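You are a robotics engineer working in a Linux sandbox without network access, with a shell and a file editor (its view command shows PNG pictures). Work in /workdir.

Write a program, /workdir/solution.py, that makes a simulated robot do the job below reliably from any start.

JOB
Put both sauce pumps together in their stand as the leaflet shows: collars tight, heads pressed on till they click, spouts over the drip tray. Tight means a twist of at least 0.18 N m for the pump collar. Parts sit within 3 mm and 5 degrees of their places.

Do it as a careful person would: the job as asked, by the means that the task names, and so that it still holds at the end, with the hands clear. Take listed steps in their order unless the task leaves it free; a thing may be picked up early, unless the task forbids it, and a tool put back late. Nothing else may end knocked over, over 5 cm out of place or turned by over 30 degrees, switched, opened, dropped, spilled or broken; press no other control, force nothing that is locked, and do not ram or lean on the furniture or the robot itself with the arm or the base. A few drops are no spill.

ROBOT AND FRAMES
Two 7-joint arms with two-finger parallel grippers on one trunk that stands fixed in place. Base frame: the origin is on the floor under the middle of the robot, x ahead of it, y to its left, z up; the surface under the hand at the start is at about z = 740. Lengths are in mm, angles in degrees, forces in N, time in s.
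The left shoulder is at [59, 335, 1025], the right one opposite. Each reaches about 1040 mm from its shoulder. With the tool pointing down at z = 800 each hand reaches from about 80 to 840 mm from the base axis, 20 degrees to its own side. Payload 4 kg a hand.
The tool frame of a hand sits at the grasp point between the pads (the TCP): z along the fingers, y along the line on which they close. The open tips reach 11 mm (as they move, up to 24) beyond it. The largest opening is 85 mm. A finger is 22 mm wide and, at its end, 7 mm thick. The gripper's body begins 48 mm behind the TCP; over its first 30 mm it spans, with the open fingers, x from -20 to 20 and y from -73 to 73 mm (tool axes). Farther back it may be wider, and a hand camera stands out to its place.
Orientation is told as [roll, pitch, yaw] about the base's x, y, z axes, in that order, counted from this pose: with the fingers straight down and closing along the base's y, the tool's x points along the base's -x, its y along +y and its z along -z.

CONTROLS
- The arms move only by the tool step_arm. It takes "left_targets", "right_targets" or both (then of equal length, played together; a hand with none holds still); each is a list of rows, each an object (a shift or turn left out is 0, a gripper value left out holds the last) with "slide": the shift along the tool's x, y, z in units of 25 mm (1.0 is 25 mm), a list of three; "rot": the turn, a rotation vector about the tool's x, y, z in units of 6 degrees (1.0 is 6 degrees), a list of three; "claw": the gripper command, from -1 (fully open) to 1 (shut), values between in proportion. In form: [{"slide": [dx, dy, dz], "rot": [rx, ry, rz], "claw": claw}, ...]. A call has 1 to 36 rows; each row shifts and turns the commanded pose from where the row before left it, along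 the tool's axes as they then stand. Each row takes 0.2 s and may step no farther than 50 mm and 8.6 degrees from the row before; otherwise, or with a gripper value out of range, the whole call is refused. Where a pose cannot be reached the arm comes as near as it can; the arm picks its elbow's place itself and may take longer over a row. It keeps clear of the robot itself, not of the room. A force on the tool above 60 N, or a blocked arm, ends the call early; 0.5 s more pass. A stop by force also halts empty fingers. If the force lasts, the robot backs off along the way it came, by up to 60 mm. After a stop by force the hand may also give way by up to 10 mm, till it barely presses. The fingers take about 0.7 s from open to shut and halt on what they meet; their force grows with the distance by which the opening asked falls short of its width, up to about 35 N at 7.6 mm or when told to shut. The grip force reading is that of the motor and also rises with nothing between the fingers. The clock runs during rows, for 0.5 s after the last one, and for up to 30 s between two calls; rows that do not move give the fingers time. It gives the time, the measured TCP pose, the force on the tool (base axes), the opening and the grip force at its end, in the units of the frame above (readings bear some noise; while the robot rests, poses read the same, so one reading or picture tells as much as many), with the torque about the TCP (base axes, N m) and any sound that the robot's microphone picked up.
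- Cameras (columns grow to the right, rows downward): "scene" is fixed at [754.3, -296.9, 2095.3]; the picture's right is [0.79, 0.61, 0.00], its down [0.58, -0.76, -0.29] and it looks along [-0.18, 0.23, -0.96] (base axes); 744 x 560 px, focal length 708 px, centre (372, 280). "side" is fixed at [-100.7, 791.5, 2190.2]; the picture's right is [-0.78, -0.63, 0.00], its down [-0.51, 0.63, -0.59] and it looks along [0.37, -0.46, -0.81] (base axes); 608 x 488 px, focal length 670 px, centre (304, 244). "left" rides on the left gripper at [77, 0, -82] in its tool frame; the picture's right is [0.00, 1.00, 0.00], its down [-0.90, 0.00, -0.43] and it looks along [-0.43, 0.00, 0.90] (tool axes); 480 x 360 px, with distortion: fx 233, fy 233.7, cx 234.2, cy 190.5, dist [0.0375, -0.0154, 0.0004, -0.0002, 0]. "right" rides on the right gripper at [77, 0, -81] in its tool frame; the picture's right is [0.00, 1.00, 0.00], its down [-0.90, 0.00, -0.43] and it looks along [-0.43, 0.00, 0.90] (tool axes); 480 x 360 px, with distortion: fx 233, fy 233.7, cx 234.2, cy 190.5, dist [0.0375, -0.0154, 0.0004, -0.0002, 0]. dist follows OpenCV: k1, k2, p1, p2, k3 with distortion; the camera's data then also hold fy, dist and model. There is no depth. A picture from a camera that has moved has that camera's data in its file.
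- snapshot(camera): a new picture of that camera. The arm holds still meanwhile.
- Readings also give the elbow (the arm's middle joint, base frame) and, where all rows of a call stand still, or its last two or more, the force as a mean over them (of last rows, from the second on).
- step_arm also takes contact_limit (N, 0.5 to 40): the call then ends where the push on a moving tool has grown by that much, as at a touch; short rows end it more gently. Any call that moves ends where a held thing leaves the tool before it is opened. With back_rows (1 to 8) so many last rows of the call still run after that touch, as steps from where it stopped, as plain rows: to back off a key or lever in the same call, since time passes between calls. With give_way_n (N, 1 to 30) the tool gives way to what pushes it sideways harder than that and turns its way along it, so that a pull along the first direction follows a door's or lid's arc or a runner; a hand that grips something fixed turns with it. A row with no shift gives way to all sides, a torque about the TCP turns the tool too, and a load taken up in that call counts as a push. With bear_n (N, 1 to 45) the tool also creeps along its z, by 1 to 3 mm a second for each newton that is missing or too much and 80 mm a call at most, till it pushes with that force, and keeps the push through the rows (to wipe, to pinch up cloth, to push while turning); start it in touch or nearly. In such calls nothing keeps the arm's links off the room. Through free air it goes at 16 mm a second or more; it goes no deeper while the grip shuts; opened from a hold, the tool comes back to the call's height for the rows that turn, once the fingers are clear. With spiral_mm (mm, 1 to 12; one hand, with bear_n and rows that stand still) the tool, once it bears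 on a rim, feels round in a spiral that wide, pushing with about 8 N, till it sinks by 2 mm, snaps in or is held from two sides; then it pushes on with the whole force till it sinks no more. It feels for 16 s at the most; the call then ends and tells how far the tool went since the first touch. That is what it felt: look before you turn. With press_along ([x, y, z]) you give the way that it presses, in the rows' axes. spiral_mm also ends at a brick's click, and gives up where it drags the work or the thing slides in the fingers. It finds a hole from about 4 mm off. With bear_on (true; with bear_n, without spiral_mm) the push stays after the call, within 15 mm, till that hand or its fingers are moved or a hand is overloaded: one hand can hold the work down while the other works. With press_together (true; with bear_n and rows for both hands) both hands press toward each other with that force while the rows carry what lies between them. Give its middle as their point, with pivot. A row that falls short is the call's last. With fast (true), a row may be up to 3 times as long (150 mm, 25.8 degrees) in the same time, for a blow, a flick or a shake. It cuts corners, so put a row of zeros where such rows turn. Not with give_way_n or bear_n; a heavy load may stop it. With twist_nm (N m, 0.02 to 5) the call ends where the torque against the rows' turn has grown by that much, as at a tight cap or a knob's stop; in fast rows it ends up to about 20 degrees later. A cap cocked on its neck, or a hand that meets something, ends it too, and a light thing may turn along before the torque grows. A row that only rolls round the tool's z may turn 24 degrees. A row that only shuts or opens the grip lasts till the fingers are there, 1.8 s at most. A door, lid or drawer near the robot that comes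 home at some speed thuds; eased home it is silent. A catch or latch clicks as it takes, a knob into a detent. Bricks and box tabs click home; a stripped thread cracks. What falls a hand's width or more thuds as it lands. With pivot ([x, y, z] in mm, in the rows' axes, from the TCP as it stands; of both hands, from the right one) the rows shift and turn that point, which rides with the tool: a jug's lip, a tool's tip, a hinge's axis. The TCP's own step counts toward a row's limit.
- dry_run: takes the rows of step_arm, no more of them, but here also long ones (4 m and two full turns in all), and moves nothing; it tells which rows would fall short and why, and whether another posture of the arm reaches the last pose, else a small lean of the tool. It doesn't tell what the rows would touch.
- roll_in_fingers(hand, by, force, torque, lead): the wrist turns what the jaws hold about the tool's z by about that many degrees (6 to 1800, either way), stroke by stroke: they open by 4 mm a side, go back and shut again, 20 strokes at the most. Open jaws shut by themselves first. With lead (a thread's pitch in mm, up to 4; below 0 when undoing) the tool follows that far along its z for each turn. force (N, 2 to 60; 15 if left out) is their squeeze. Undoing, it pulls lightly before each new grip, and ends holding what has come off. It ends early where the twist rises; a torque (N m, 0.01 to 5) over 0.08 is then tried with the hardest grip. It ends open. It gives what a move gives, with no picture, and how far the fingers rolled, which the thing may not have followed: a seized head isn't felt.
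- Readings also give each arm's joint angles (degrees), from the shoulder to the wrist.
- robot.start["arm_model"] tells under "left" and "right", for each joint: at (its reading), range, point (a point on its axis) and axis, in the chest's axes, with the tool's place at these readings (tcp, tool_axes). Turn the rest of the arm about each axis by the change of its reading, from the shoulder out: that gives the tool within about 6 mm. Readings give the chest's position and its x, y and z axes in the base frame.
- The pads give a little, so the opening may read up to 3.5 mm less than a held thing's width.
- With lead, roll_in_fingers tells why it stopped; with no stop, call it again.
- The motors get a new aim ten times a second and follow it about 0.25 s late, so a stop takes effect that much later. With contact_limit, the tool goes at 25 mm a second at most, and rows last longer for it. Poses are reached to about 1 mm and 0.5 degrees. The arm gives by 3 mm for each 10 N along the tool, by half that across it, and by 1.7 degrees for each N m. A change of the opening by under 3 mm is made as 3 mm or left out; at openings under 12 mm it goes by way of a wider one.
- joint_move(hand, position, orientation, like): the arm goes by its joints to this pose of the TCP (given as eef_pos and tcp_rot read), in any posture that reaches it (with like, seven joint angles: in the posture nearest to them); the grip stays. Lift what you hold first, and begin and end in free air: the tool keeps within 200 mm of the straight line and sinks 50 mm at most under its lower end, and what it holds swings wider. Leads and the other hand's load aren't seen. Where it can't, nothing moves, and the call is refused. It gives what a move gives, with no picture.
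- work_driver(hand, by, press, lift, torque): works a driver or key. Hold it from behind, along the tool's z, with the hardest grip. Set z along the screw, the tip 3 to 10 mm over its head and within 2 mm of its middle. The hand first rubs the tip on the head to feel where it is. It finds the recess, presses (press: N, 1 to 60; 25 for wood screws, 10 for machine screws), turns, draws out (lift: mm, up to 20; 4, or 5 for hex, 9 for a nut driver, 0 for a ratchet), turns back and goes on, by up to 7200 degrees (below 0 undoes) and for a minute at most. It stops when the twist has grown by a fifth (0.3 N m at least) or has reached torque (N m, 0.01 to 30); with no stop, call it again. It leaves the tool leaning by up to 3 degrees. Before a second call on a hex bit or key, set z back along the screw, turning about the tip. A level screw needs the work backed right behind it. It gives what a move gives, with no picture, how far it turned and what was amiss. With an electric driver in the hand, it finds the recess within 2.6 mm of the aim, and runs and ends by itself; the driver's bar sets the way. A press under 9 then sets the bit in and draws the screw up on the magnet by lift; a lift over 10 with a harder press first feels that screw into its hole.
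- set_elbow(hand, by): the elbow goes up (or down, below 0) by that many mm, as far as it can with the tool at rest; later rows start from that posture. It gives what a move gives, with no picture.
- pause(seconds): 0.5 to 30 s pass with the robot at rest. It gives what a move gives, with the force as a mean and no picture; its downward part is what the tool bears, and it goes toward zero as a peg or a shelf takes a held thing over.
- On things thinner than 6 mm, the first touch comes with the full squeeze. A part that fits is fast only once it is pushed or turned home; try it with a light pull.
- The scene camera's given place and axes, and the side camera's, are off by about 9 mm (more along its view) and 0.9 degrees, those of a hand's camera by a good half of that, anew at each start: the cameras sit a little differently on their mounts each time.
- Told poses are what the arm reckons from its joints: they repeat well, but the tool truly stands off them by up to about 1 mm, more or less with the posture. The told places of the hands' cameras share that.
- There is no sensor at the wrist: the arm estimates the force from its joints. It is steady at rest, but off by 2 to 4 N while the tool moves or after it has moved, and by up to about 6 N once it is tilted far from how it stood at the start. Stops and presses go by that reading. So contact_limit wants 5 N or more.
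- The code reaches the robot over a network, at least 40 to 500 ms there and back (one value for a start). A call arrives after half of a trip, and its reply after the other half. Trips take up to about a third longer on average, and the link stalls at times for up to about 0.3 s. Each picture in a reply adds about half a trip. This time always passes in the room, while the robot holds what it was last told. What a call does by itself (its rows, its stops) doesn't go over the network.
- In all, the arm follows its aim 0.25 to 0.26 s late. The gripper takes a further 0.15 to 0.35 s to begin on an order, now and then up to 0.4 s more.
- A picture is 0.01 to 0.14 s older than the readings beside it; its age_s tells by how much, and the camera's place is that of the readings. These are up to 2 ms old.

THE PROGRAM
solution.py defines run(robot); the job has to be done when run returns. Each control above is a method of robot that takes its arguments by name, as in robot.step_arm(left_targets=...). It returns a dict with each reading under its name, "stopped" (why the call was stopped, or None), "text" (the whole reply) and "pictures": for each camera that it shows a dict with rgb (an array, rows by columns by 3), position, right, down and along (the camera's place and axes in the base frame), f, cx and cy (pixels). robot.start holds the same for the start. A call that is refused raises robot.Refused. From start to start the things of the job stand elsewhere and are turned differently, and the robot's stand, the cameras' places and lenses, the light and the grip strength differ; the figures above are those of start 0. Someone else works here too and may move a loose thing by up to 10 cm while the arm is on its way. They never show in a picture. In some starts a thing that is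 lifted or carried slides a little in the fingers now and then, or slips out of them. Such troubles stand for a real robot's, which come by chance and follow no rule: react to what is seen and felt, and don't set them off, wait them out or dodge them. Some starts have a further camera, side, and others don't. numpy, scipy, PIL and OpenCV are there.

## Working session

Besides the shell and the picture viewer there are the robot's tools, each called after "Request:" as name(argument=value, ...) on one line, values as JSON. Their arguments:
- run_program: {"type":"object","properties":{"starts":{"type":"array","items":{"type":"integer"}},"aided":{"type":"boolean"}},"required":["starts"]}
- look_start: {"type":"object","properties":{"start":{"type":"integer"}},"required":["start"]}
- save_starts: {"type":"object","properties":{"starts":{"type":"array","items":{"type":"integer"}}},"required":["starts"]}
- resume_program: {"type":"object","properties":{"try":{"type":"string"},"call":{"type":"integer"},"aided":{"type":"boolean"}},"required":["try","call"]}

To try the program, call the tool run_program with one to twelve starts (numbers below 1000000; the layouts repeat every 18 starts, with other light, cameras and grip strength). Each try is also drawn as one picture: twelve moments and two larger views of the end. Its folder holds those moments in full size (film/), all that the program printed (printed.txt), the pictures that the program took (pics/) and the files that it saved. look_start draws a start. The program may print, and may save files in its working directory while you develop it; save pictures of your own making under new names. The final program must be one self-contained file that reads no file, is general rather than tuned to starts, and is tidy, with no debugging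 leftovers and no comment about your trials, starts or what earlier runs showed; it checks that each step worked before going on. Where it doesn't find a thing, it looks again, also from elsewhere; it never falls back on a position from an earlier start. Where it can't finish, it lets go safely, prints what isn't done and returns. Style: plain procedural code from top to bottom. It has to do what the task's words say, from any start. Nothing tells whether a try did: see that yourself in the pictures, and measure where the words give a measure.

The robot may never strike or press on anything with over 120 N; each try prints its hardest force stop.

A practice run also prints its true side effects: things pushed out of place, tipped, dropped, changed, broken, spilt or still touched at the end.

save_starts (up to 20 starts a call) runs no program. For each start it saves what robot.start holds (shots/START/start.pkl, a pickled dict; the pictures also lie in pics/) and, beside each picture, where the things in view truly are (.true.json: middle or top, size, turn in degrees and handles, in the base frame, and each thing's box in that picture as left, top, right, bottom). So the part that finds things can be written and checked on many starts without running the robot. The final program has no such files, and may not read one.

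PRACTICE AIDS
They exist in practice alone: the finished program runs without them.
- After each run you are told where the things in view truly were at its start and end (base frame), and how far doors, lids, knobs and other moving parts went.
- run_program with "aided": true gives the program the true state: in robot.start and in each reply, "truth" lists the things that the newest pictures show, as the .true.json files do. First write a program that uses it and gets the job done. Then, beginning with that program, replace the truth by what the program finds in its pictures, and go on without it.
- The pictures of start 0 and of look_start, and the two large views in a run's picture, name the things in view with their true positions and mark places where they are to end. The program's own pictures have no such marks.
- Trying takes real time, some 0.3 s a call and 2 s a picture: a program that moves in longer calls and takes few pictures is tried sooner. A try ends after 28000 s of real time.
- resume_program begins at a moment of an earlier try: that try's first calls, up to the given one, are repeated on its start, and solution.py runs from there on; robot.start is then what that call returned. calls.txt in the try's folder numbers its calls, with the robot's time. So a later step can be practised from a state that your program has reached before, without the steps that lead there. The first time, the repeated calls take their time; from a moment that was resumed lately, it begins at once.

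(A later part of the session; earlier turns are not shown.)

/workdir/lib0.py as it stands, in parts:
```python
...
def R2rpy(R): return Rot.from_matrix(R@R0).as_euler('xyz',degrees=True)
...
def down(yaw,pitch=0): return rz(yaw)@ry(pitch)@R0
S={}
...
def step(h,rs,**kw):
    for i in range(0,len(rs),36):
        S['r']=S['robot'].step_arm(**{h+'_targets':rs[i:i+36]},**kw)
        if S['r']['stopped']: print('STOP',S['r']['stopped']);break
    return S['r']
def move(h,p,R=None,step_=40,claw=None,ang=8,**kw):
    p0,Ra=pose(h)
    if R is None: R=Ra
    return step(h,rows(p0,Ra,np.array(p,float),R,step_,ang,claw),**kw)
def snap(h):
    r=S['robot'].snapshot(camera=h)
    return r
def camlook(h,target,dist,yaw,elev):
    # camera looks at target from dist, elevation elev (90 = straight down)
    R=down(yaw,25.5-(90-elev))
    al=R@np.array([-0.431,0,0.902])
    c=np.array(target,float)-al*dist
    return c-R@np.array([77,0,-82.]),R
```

Request:
run_program(starts=[7], aided=true)

```text
start 7: the program ran to its end; ended at 97 s after 68 calls; force stops 0; side effects: none; picture: runs/004_start7/film.png
truly, at the start (base frame, mm): pump stand middle [462.0, -23.0, 762.0], turned -93.0 degrees; strawberry jar middle [574.0, 311.0, 789.0], turned -96.0 degrees; jar lid middle [569.0, 146.0, 762.0], turned 70.0 degrees; pump barrel middle [470.0, 276.0, 796.0], turned 163.0 degrees; valve ball middle [433.0, 387.0, 747.0], turned -127.0 degrees; pump plunger middle [288.0, 284.0, 801.0], turned 144.0 degrees; chocolate jar middle [555.0, -300.0, 789.0], turned -90.0 degrees; jar lid middle [568.0, -206.0, 762.0], turned 116.0 degrees; pump barrel middle [458.0, -283.0, 796.0], turned 160.0 degrees; valve ball middle [588.0, -361.0, 747.0], turned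 73.0 degrees; pump plunger middle [428.0, -364.0, 791.0], turned -172.0 degrees; drip tray middle [286.0, -277.0, 759.0], turned -111.0 degrees; pump collar middle [413.0, 134.0, 760.0], turned 21.0 degrees; pump head middle [356.0, 271.0, 763.0], turned -1.0 degrees; pump collar middle [380.0, -180.0, 763.0], turned -90.0 degrees; pump head middle [380.0, -276.0, 763.0], turned 0.0 degrees
truly, at the end (base frame, mm): pump stand middle [462.0, -23.0, 762.0], turned -93.0 degrees; strawberry jar middle [574.0, 311.0, 789.0], turned -96.0 degrees; jar lid middle [569.0, 146.0, 762.0], turned 70.0 degrees; pump barrel middle [470.0, 276.0, 796.0], turned 163.0 degrees; valve ball middle [433.0, 387.0, 747.0], turned -127.0 degrees; pump plunger middle [288.0, 284.0, 801.0], turned 144.0 degrees; chocolate jar middle [555.0, -300.0, 789.0], turned -90.0 degrees; jar lid middle [568.0, -206.0, 762.0], turned 116.0 degrees; pump barrel middle [458.0, -283.0, 796.0], turned 160.0 degrees; pump plunger middle [428.0, -364.0, 791.0], turned -172.0 degrees; drip tray middle [286.0, -277.0, 759.0], turned -111.0 degrees; pump collar middle [413.0, 134.0, 760.0], turned 21.0 degrees; pump head middle [356.0, 271.0, 763.0], turned -1.0 degrees; pump collar middle [380.0, -180.0, 763.0], turned -90.0 degrees; pump head middle [380.0, -276.0, 763.0], turned 0.0 degrees; pump parts board middle [440.0, -245.0, 759.0], turned -90.0 degrees
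left [462, -23, 770] [496. -23. 853.] [496.6, -23.4, 852.8] [0.0, 25.7, 0.1] [50.0, -340.0]
left [462, -23, 770] [428. -23. 853.] [427.4, -23.3, 853.2] [-0.1, -19.5, 0.3] [100.0, -360.0]
left [462, -23, 770] [445.   7. 853.] [444.7, 6.6, 853.0] [0.3, -19.7, -59.9] [30.0, -360.0]
left [462, -23, 770] [462.  25. 845.] [460.3, 23.1, 845.6] [-0.4, -28.3, -86.4] [0.0, -350.0]
left [569, 146, 765] [590. 146. 807.] [590.0, 145.2, 807.4] [-0.3, 5.4, -0.1] [50.0, -360.0]
left [569, 146, 765] [566. 148. 812.] [566.4, 148.3, 812.4] [0.1, -24.9, -30.1] [50.0, -310.0]
left [413, 134, 765] [434. 134. 807.] [433.6, 132.6, 806.6] [-0.1, 5.4, -0.1] [80.0, -360.0]
left [413, 134, 765] [405. 127. 819.] [405.7, 127.6, 819.8] [-0.2, -24.5, 40.5] [150.0, -210.0]
left [288, 284, 810] [314. 284. 858.] [314.8, 284.9, 858.9] [0.3, 15.4, 0.1] [90.0, -360.0]
left [288, 284, 800] [278. 267. 851.] [277.2, 266.6, 849.9] [-0.2, -34.2, 59.7] [210.0, -190.0]
left [356, 271, 765] [352. 248. 823.] [353.6, 248.4, 822.2] [0.2, -29.3, 79.8] [190.0, -320.0]
left [470, 276, 800] [466. 253. 858.] [466.8, 254.5, 857.8] [0.3, -29.6, 79.8] [160.0, -320.0]
left [470, 276, 840] [503. 276. 864.] [503.3, 275.9, 864.0] [0.1, 23.5, 0.6] [50.0, -360.0]
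left [574, 311, 800] [588. 311. 861.] [587.7, 310.3, 861.5] [0.1, 5.5, 0.1] [40.0, -360.0]
right [286, -277, 760] [ 314. -277.  826.] [313.7, -276.9, 825.1] [0.0, 20.5, 0.2] [70.0, -360.0]
right [286, -277, 760] [ 280. -246.  824.] [286.3, -253.6, 825.5] [-6.0, -20.7, -62.9] [0.0, -360.0]
right [428, -364, 800] [ 420. -387.  849.] [329.3, -297.4, 929.6] [1.6, -24.6, -22.3] [20.0, -360.0]
right [380, -276, 765] [ 412. -276.  819.] [413.0, -276.3, 817.9] [0.2, 23.4, -0.2] [50.0, -360.0]
right [380, -180, 765] [ 413. -180.  799.] [413.2, -179.8, 798.4] [0.3, 23.9, -0.2] [40.0, -360.0]
right [568, -206, 765] [ 601. -206.  799.] [600.8, -206.6, 798.8] [-0.4, 23.5, -0.3] [10.0, -360.0]
```

View /workdir/runs/003_start7/pics/000_scene.png

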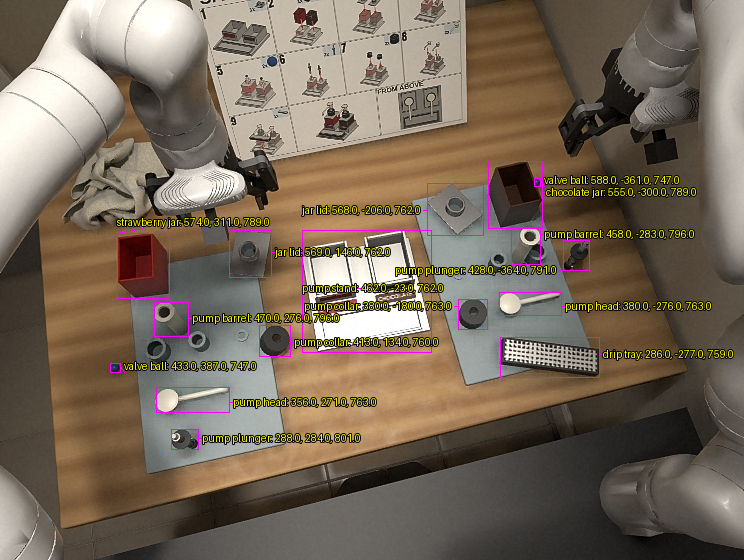

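```bash
cd /workdir && cat > mont.py <<'EOF'
import cv2,glob,numpy as np,sys
def mont(ims,cols,out,scale=1):
    ims=list(ims)
    while len(ims)%cols: ims.append(np.zeros_like(ims[0]))
    g=np.vstack([np.hstack(ims[i:i+cols]) for i in range(0,len(ims),cols)])
    if scale!=1: g=cv2.resize(g,None,fx=scale,fy=scale,interpolation=cv2.INTER_CUBIC if scale>1 else cv2.INTER_AREA)
    cv2.imwrite(out,g)
def gam(im,g=0.6): return (255*(im/255.)**g).astype(np.uint8)
EOF
python3 -c "
from mont import *
fs=[f for f in sorted(glob.glob('runs/004_start7/pics/*.png')) if '000_' not in f and ('left' in f or 'right' in f)]
print(fs)
ims=[cv2.imread(f) for f in fs]
mont([gam(i,0.8) for i in ims[:4]],2,'v/a.png',1.7)
mont([gam(i[60:300,120:360]) for i in ims[4:16]],4,'v/b.png',2)
mont([gam(i) for i in ims[14:20]],3,'v/c.png',1.2)
"
```

```text
['runs/004_start7/pics/006_left.png', 'runs/004_start7/pics/011_left.png', 'runs/004_start7/pics/013_left.png', 'runs/004_start7/pics/016_left.png', 'runs/004_start7/pics/021_left.png', 'runs/004_start7/pics/023_left.png', 'runs/004_start7/pics/028_left.png', 'runs/004_start7/pics/030_left.png', 'runs/004_start7/pics/035_left.png', 'runs/004_start7/pics/038_left.png', 'runs/004_start7/pics/043_left.png', 'runs/004_start7/pics/048_left.png', 'runs/004_start7/pics/050_left.png', 'runs/004_start7/pics/055_left.png', 'runs/004_start7/pics/061_right.png', 'runs/004_start7/pics/064_right.png', 'runs/004_start7/pics/068_right.png', 'runs/004_start7/pics/073_right.png', 'runs/004_start7/pics/078_right.png', 'runs/004_start7/pics/083_right.png']
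```

View /workdir/v/a.png

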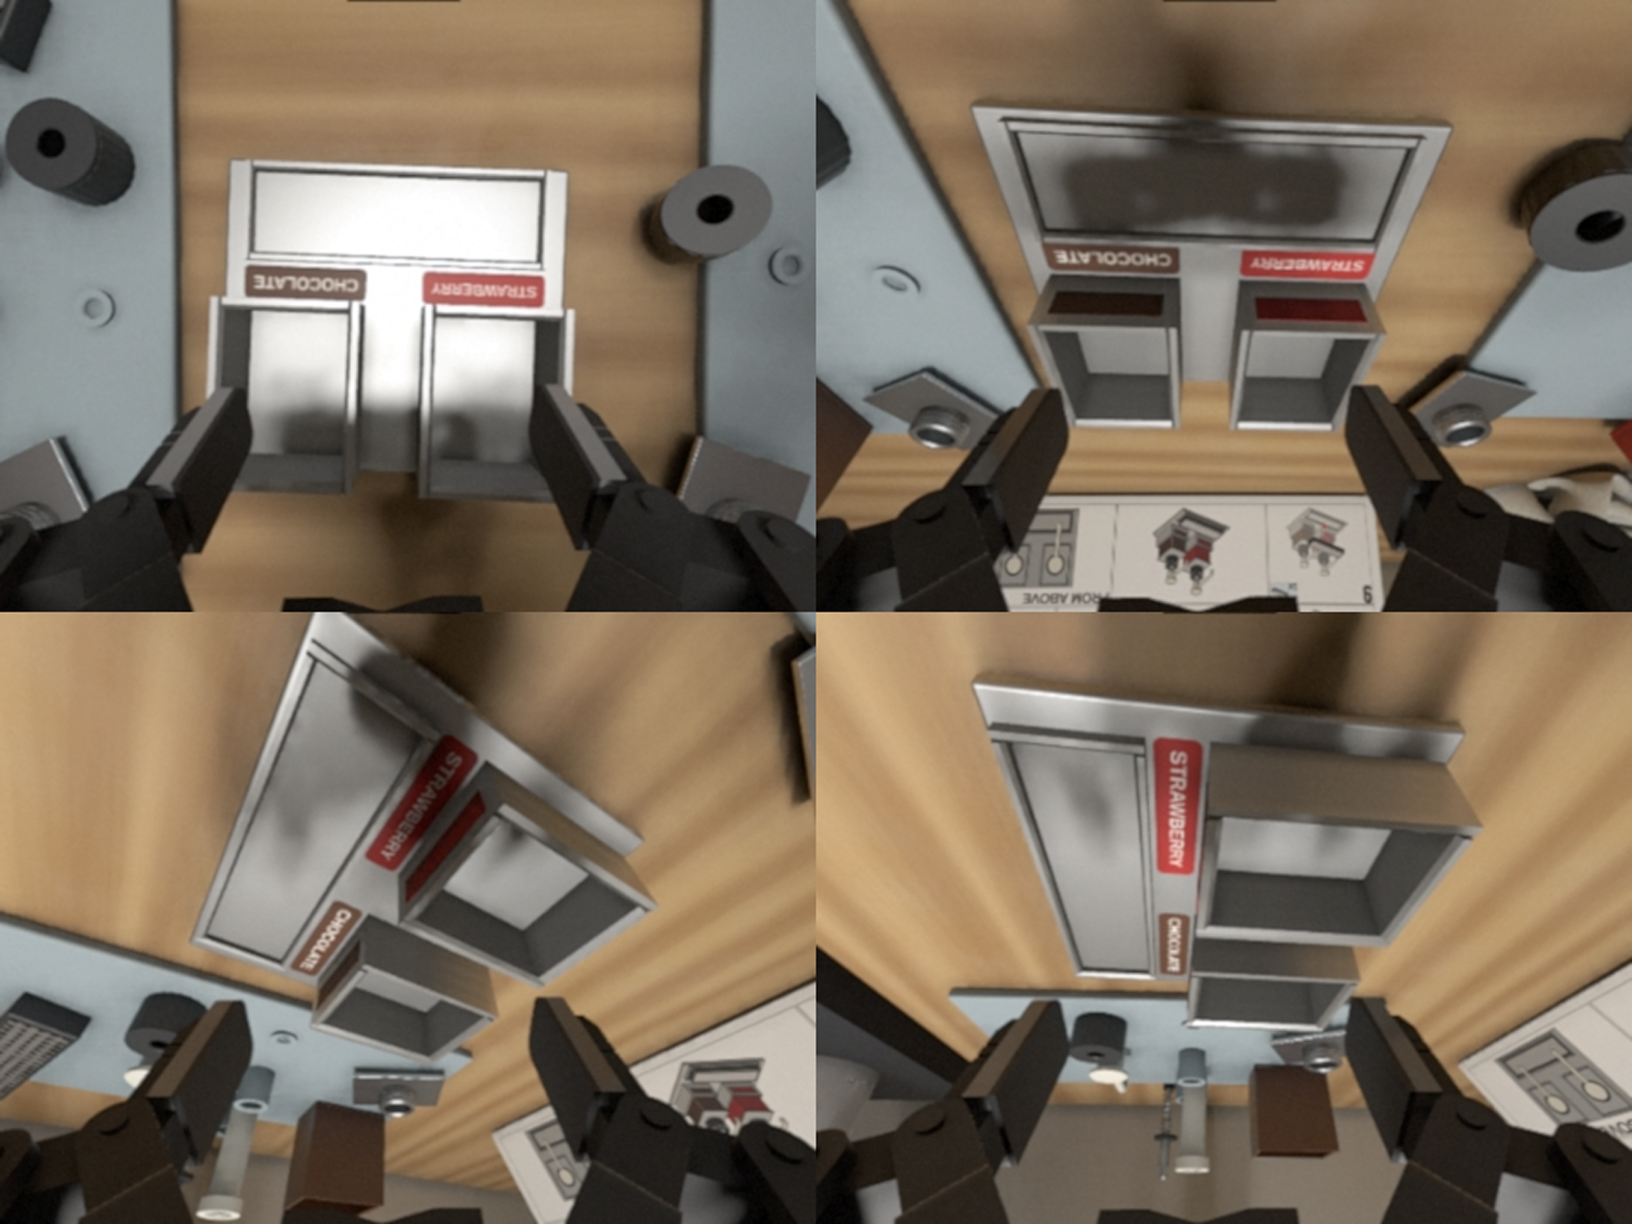

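View /workdir/v/b.png

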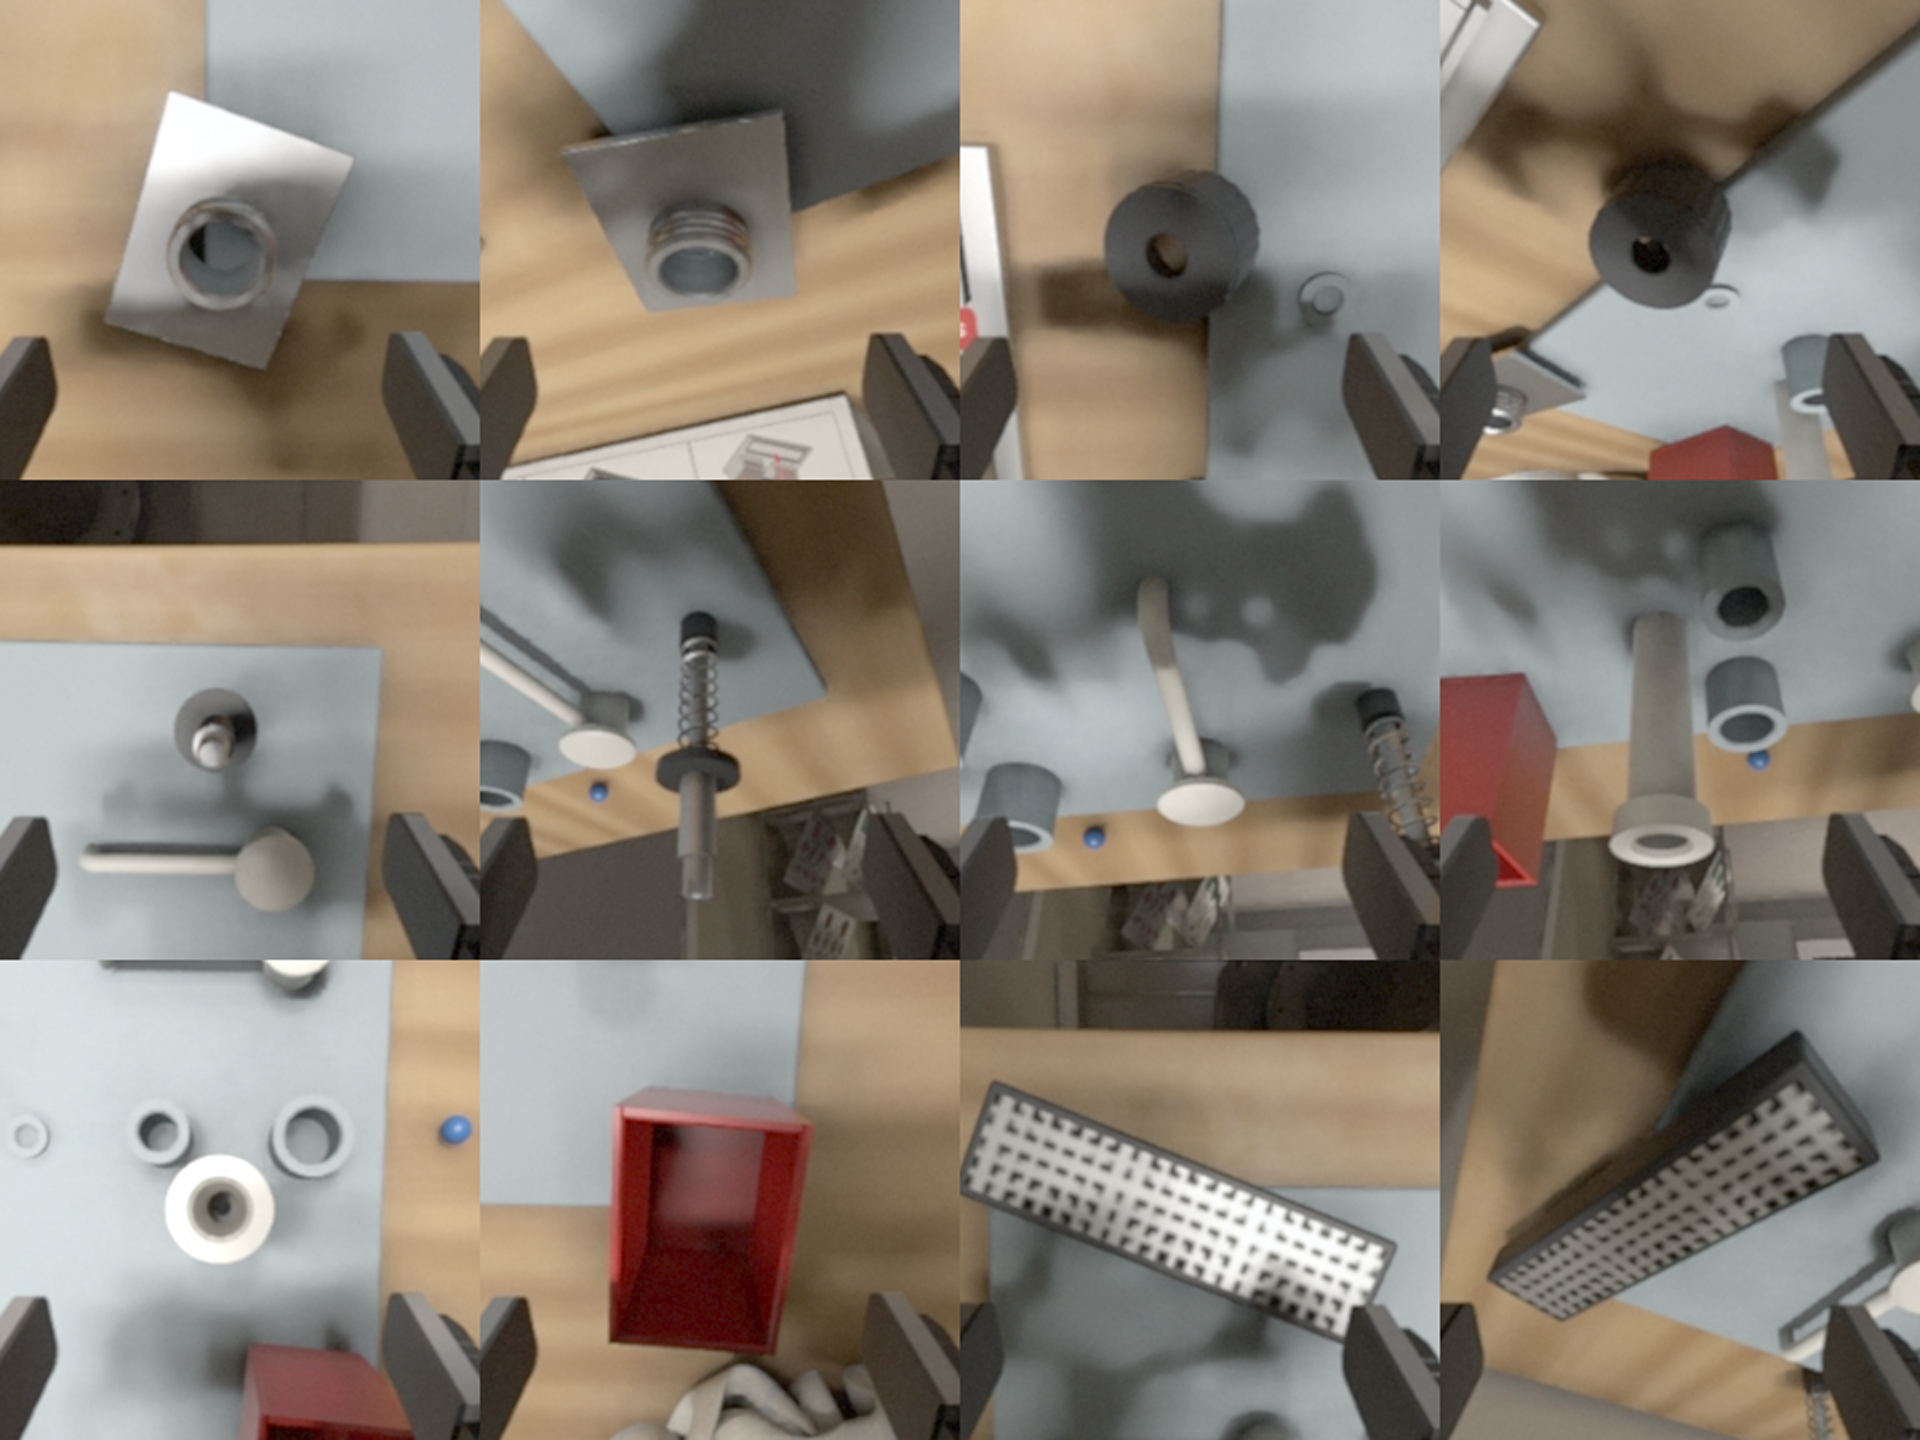

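```bash
cd /workdir
cat > body.py <<'EOF'
def aim(target,dist,yaw,elev):
    return camlook('x',target,dist,yaw,elev)
def claw(w): return 1-2*w/85.
def grip(h,w):
    return step(h,[{'claw':claw(w)}])
def run(robot):
    S['robot']=robot; S['r']=robot.start
    T={}
    for o in robot.start['truth']:
        if o['centre'][1]>60: T[o['name']]=o
    print(T)
    move('left',[480,150,1000],down(0))
    # gripper shape seen by the right camera
    p,R=aim([480,150,1080],330,90,5)
    r=robot.joint_move(hand='right',position=p.tolist(),orientation=R2rpy(R).tolist()); S['r']=r
    print(r['text'])
    snap('right')
    for w in (60,40,20,0):
        r=grip('left',w); print(w,r['left_width'],r['left_grasp_force'],r['time']); snap('left')
    snap('right')
    move('left',[480,150,1000],down(90)); snap('right')
    grip('left',42);snap('right')
    grip('left',85);snap('right')
    move('left',[480,150,1000],down(180)); snap('right')
    move('left',[480,150,1000],down(270)); snap('right')
    move('left',[480,150,1000],down(135))
    move('left',[480,150,1000],down(0))
    p,R=aim([480,150,950],170,90,-10)
    r=move('right',p,R); print(r['text'])
    for name,top,wd,yaw,dep in (('jar lid',774,45,0,12),('strawberry jar',828,80,0,25),('pump barrel',843,50,0,10),('pump plunger',852,40,0,25),('pump collar',777,60,0,18),('pump head',777,55,None,14)):
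        o=T[name]; c=np.array(o['centre'])
        top=o['foot_top_z'][1]
        if name=='pump head':
            a=np.radians(o['yaw']); c=c+36*np.array([-np.sin(a),np.cos(a),0]); yaw=(o['yaw']+90+45)%180-45
        z=top-dep+21
        grip('left',wd)
        move('left',[c[0],c[1],950],down(yaw))
        move('left',[c[0],c[1],z+40]); snap('left')
        move('left',[c[0],c[1],z],step_=10)
        r=grip('left',0); print(name,r['left_width'],r['left_grasp_force'],r['left_contact_force'],r['left_eef_pos']); snap('left')
        move('left',[c[0],c[1],z+20],step_=10)
        move('left',[c[0],c[1],1000])
        r=move('left',[480,150,1020 if top>800 else 990],down(0)); snap('left'); snap('right')
        print(r['left_width'],r['left_contact_force'],[t for t in r['truth'] if t['centre'][2]>850])
        r=move('left',[480,150,1020 if top>800 else 990],down(90)); snap('right')
        move('left',[c[0],c[1],1000],down(yaw))
        move('left',[c[0],c[1],z+20])
        move('left',[c[0],c[1],z],step_=5)
        grip('left',wd)
        move('left',[c[0],c[1],950])
EOF
cat lib0.py body.py > solution.py
```

```text
(no output)
```

Request:
run_program(starts=[8], aided=true)

```text
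start 8: the program ran to its end; ended at 191 s after 139 calls; force stops 1, the hardest at 60 N; side effects: none; picture: runs/005_start8/film.png
truly, at the start (base frame, mm): pump stand middle [472.0, -53.0, 762.0], turned -143.0 degrees; strawberry jar middle [555.0, 250.0, 789.0], turned -90.0 degrees; jar lid middle [555.0, 145.0, 762.0], turned -90.0 degrees; pump barrel middle [311.0, 178.0, 796.0], turned -7.0 degrees; valve ball middle [451.0, 338.0, 747.0], turned -82.0 degrees; pump plunger middle [481.0, 240.0, 801.0], turned -156.0 degrees; chocolate jar middle [592.0, -343.0, 789.0], turned 37.0 degrees; jar lid middle [555.0, -245.0, 762.0], turned -90.0 degrees; pump barrel middle [461.0, -416.0, 786.0], turned -24.0 degrees; valve ball middle [401.0, -291.0, 757.0], turned 179.0 degrees; pump plunger middle [421.0, -361.0, 801.0], turned 72.0 degrees; drip tray middle [301.0, -348.0, 759.0], turned 26.0 degrees; pump collar middle [417.0, 113.0, 763.0], turned 141.0 degrees; pump head middle [394.0, 227.0, 763.0], turned -61.0 degrees; pump collar middle [380.0, -230.0, 763.0], turned -90.0 degrees; pump head middle [577.0, -441.0, 753.0], turned 118.0 degrees
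truly, at the end (base frame, mm): pump stand middle [472.0, -53.0, 762.0], turned -143.0 degrees; strawberry jar middle [555.0, 250.0, 789.0], turned -90.0 degrees; jar lid middle [556.0, 145.0, 762.0], turned -90.0 degrees; pump barrel middle [311.0, 179.0, 796.0], turned -7.0 degrees; valve ball middle [451.0, 338.0, 747.0], turned -82.0 degrees; pump plunger middle [481.0, 239.0, 801.0], turned -157.0 degrees; chocolate jar middle [592.0, -343.0, 789.0], turned 37.0 degrees; jar lid middle [555.0, -245.0, 762.0], turned -90.0 degrees; pump barrel middle [461.0, -416.0, 786.0], turned -24.0 degrees; valve ball middle [401.0, -291.0, 757.0], turned 179.0 degrees; pump plunger middle [421.0, -361.0, 801.0], turned 72.0 degrees; drip tray middle [301.0, -348.0, 759.0], turned 26.0 degrees; pump collar middle [415.0, 112.0, 763.0], turned 134.0 degrees; pump head middle [394.0, 226.0, 763.0], turned -61.0 degrees; pump collar middle [380.0, -230.0, 763.0], turned -90.0 degrees; pump head middle [577.0, -441.0, 753.0], turned 118.0 degrees
.8, 95.6, -54.8, 71.2, -72.5]
right_elbow: [197.0, -383.1, 1419.1]
chest position: [-0.1, 0.0, 1024.8]
chest axes: [[1.0, 0.0, 0.0], [0.0, 1.0, 0.0], [0.0, 0.0, 1.0]]
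60 60.3 0.0 8.1
40 40.3 0.0 10.0
20 20.3 0.0 11.6
0 0.0 27.5 13.1
time: 37.5
left_eef_pos: [480.9, 150.2, 1000.2]
left_tcp_rot: [0.0, 0.1, 0.0]
left_contact_force: [0.5, -0.9, -1.7]
left_torque: [0.25, 0.17, 0.03]
left_width: 85.3
left_grasp_force: 0.1
left_joint angles: [8.0, 24.4, -22.3, 86.1, 9.4, 71.4, 148.5]
left_elbow: [231.1, 312.1, 1408.9]
right_eef_pos: [481.0, 82.5, 972.2]
right_tcp_rot: [-0.8, -74.7, 90.8]
right_contact_force: [0.6, -1.0, 3.1]
right_torque: [-0.41, -0.05, 0.05]
right_width: 85.3
right_grasp_force: 0.0
right_joint angles: [-7.5, 49.4, -34.4, 107.8, -85.3, 46.4, -28.4]
right_elbow: [374.1, -378.1, 1301.0]
right joints allow a turn about the tool's z of: [140.0, -340.0]
chest position: [-0.1, 0.0, 1024.8]
chest axes: [[1.0, 0.0001, 0.0], [-0.0001, 1.0, 0.0], [0.0, 0.0, 1.0]]
jar lid 32.0 38.0 [0.2, -0.4, -0.3] [554.1, 145.1, 783.1]
32.0 [2.2, -1.0, -1.8] [{'name': 'jar lid', 'centre': [481.0, 151.0, 969.0], 'size': [58.0, 78.0, 24.0], 'yaw': -90.0, 'tilt': 0, 'foot_top_z': [957.0, 981.0]}]
strawberry jar 54.1 38.1 [0.5, -0.5, -1.2] [554.8, 250.1, 824.2]
54.1 [-0.4, 1.6, -1.6] [{'name': 'strawberry jar', 'centre': [480.0, 151.0, 985.0], 'size': [54.0, 74.0, 78.0], 'yaw': -90.0, 'tilt': 0, 'foot_top_z': [946.0, 1024.0]}]
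pump barrel 29.1 37.7 [-0.8, 0.7, 0.5] [310.3, 177.6, 854.2]
29.1 [-1.0, -0.3, -0.2] [{'name': 'pump barrel', 'centre': [481.0, 150.0, 962.0], 'size': [30.0, 29.0, 93.0], 'yaw': -7.0, 'tilt': 0, 'foot_top_z': [915.0, 1009.0]}]
pump plunger 10.9 37.5 [1.2, 0.8, -0.6] [480.8, 240.5, 848.7]
10.9 [-1.7, -0.1, 0.1] [{'name': 'pump plunger', 'centre': [480.0, 150.0, 972.0], 'size': [27.0, 27.0, 102.0], 'yaw': -157.0, 'tilt': 0, 'foot_top_z': [921.0, 1023.0]}]
STOP stopped in row 3 (left hand): the force on the tool passed its limit at 60 N (the readings are from after the stop); the commanded pose is now the measured one
pump collar 41.6 38.2 [0.0, 0.4, 0.0] [417.4, 114.0, 781.3]
41.6 [0.2, 1.6, 1.0] [{'name': 'pump collar', 'centre': [480.0, 151.0, 972.0], 'size': [42.0, 42.0, 27.0], 'yaw': 139.0, 'tilt': 2, 'foot_top_z': [957.0, 986.0]}]
pump head 33.5 37.8 [-0.4, 0.8, 0.1] [425.6, 244.8, 785.3]
33.5 [-0.7, 1.3, -0.4] [{'name': 'pump head', 'centre': [444.0, 149.0, 967.0], 'size': [34.0, 106.0, 27.0], 'yaw': -90.0, 'tilt': 0, 'foot_top_z': [954.0, 981.0]}]
```

```bash
cd /workdir; ls runs; ls runs/005*/pics | grep png | tr '\n' ' '
```

```text
002_start7
003_start7
004_start7
005_start8
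000_left.png 000_right.png 000_scene.png 000_side.png 004_right.png 006_left.png 008_left.png 011_left.png 013_left.png 014_right.png 017_right.png 019_right.png 021_right.png 024_right.png 026_right.png 035_left.png 039_left.png 044_left.png 045_right.png 047_right.png 058_left.png 062_left.png 067_left.png 068_right.png 070_right.png 081_left.png 085_left.png 090_left.png 091_right.png 093_right.png 104_left.png 108_left.png 112_left.png 113_right.png 116_right.png 126_left.png 130_left.png 134_left.png 135_right.png 138_right.png 148_left.png 151_left.png 156_left.png 157_right.png 159_right.png 
```

```bash
cd /workdir && python3 -c "
from mont import *
P='runs/005_start8/pics/'
L=lambda n:cv2.imread(P+n+'.png')
mont([gam(L(n+'_right')[::-1,::-1][20:360,110:370],0.55) for n in '004 014 017 019 021 024'.split()],6,'v/a.png',1.25)
mont([gam(L(n+'_right')[::-1,::-1][95:275,170:320],0.6) for n in '045 068 091 113 135 157 047 070 093 116 138 159'.split()],6,'v/b.png',2.2)
mont([gam(L(n+'_left')[120:360,110:360],0.6) for n in '044 067 090 112 134 156 126 013'.split()],4,'v/c.png',1.6)
"
```

```text
(no output)
```

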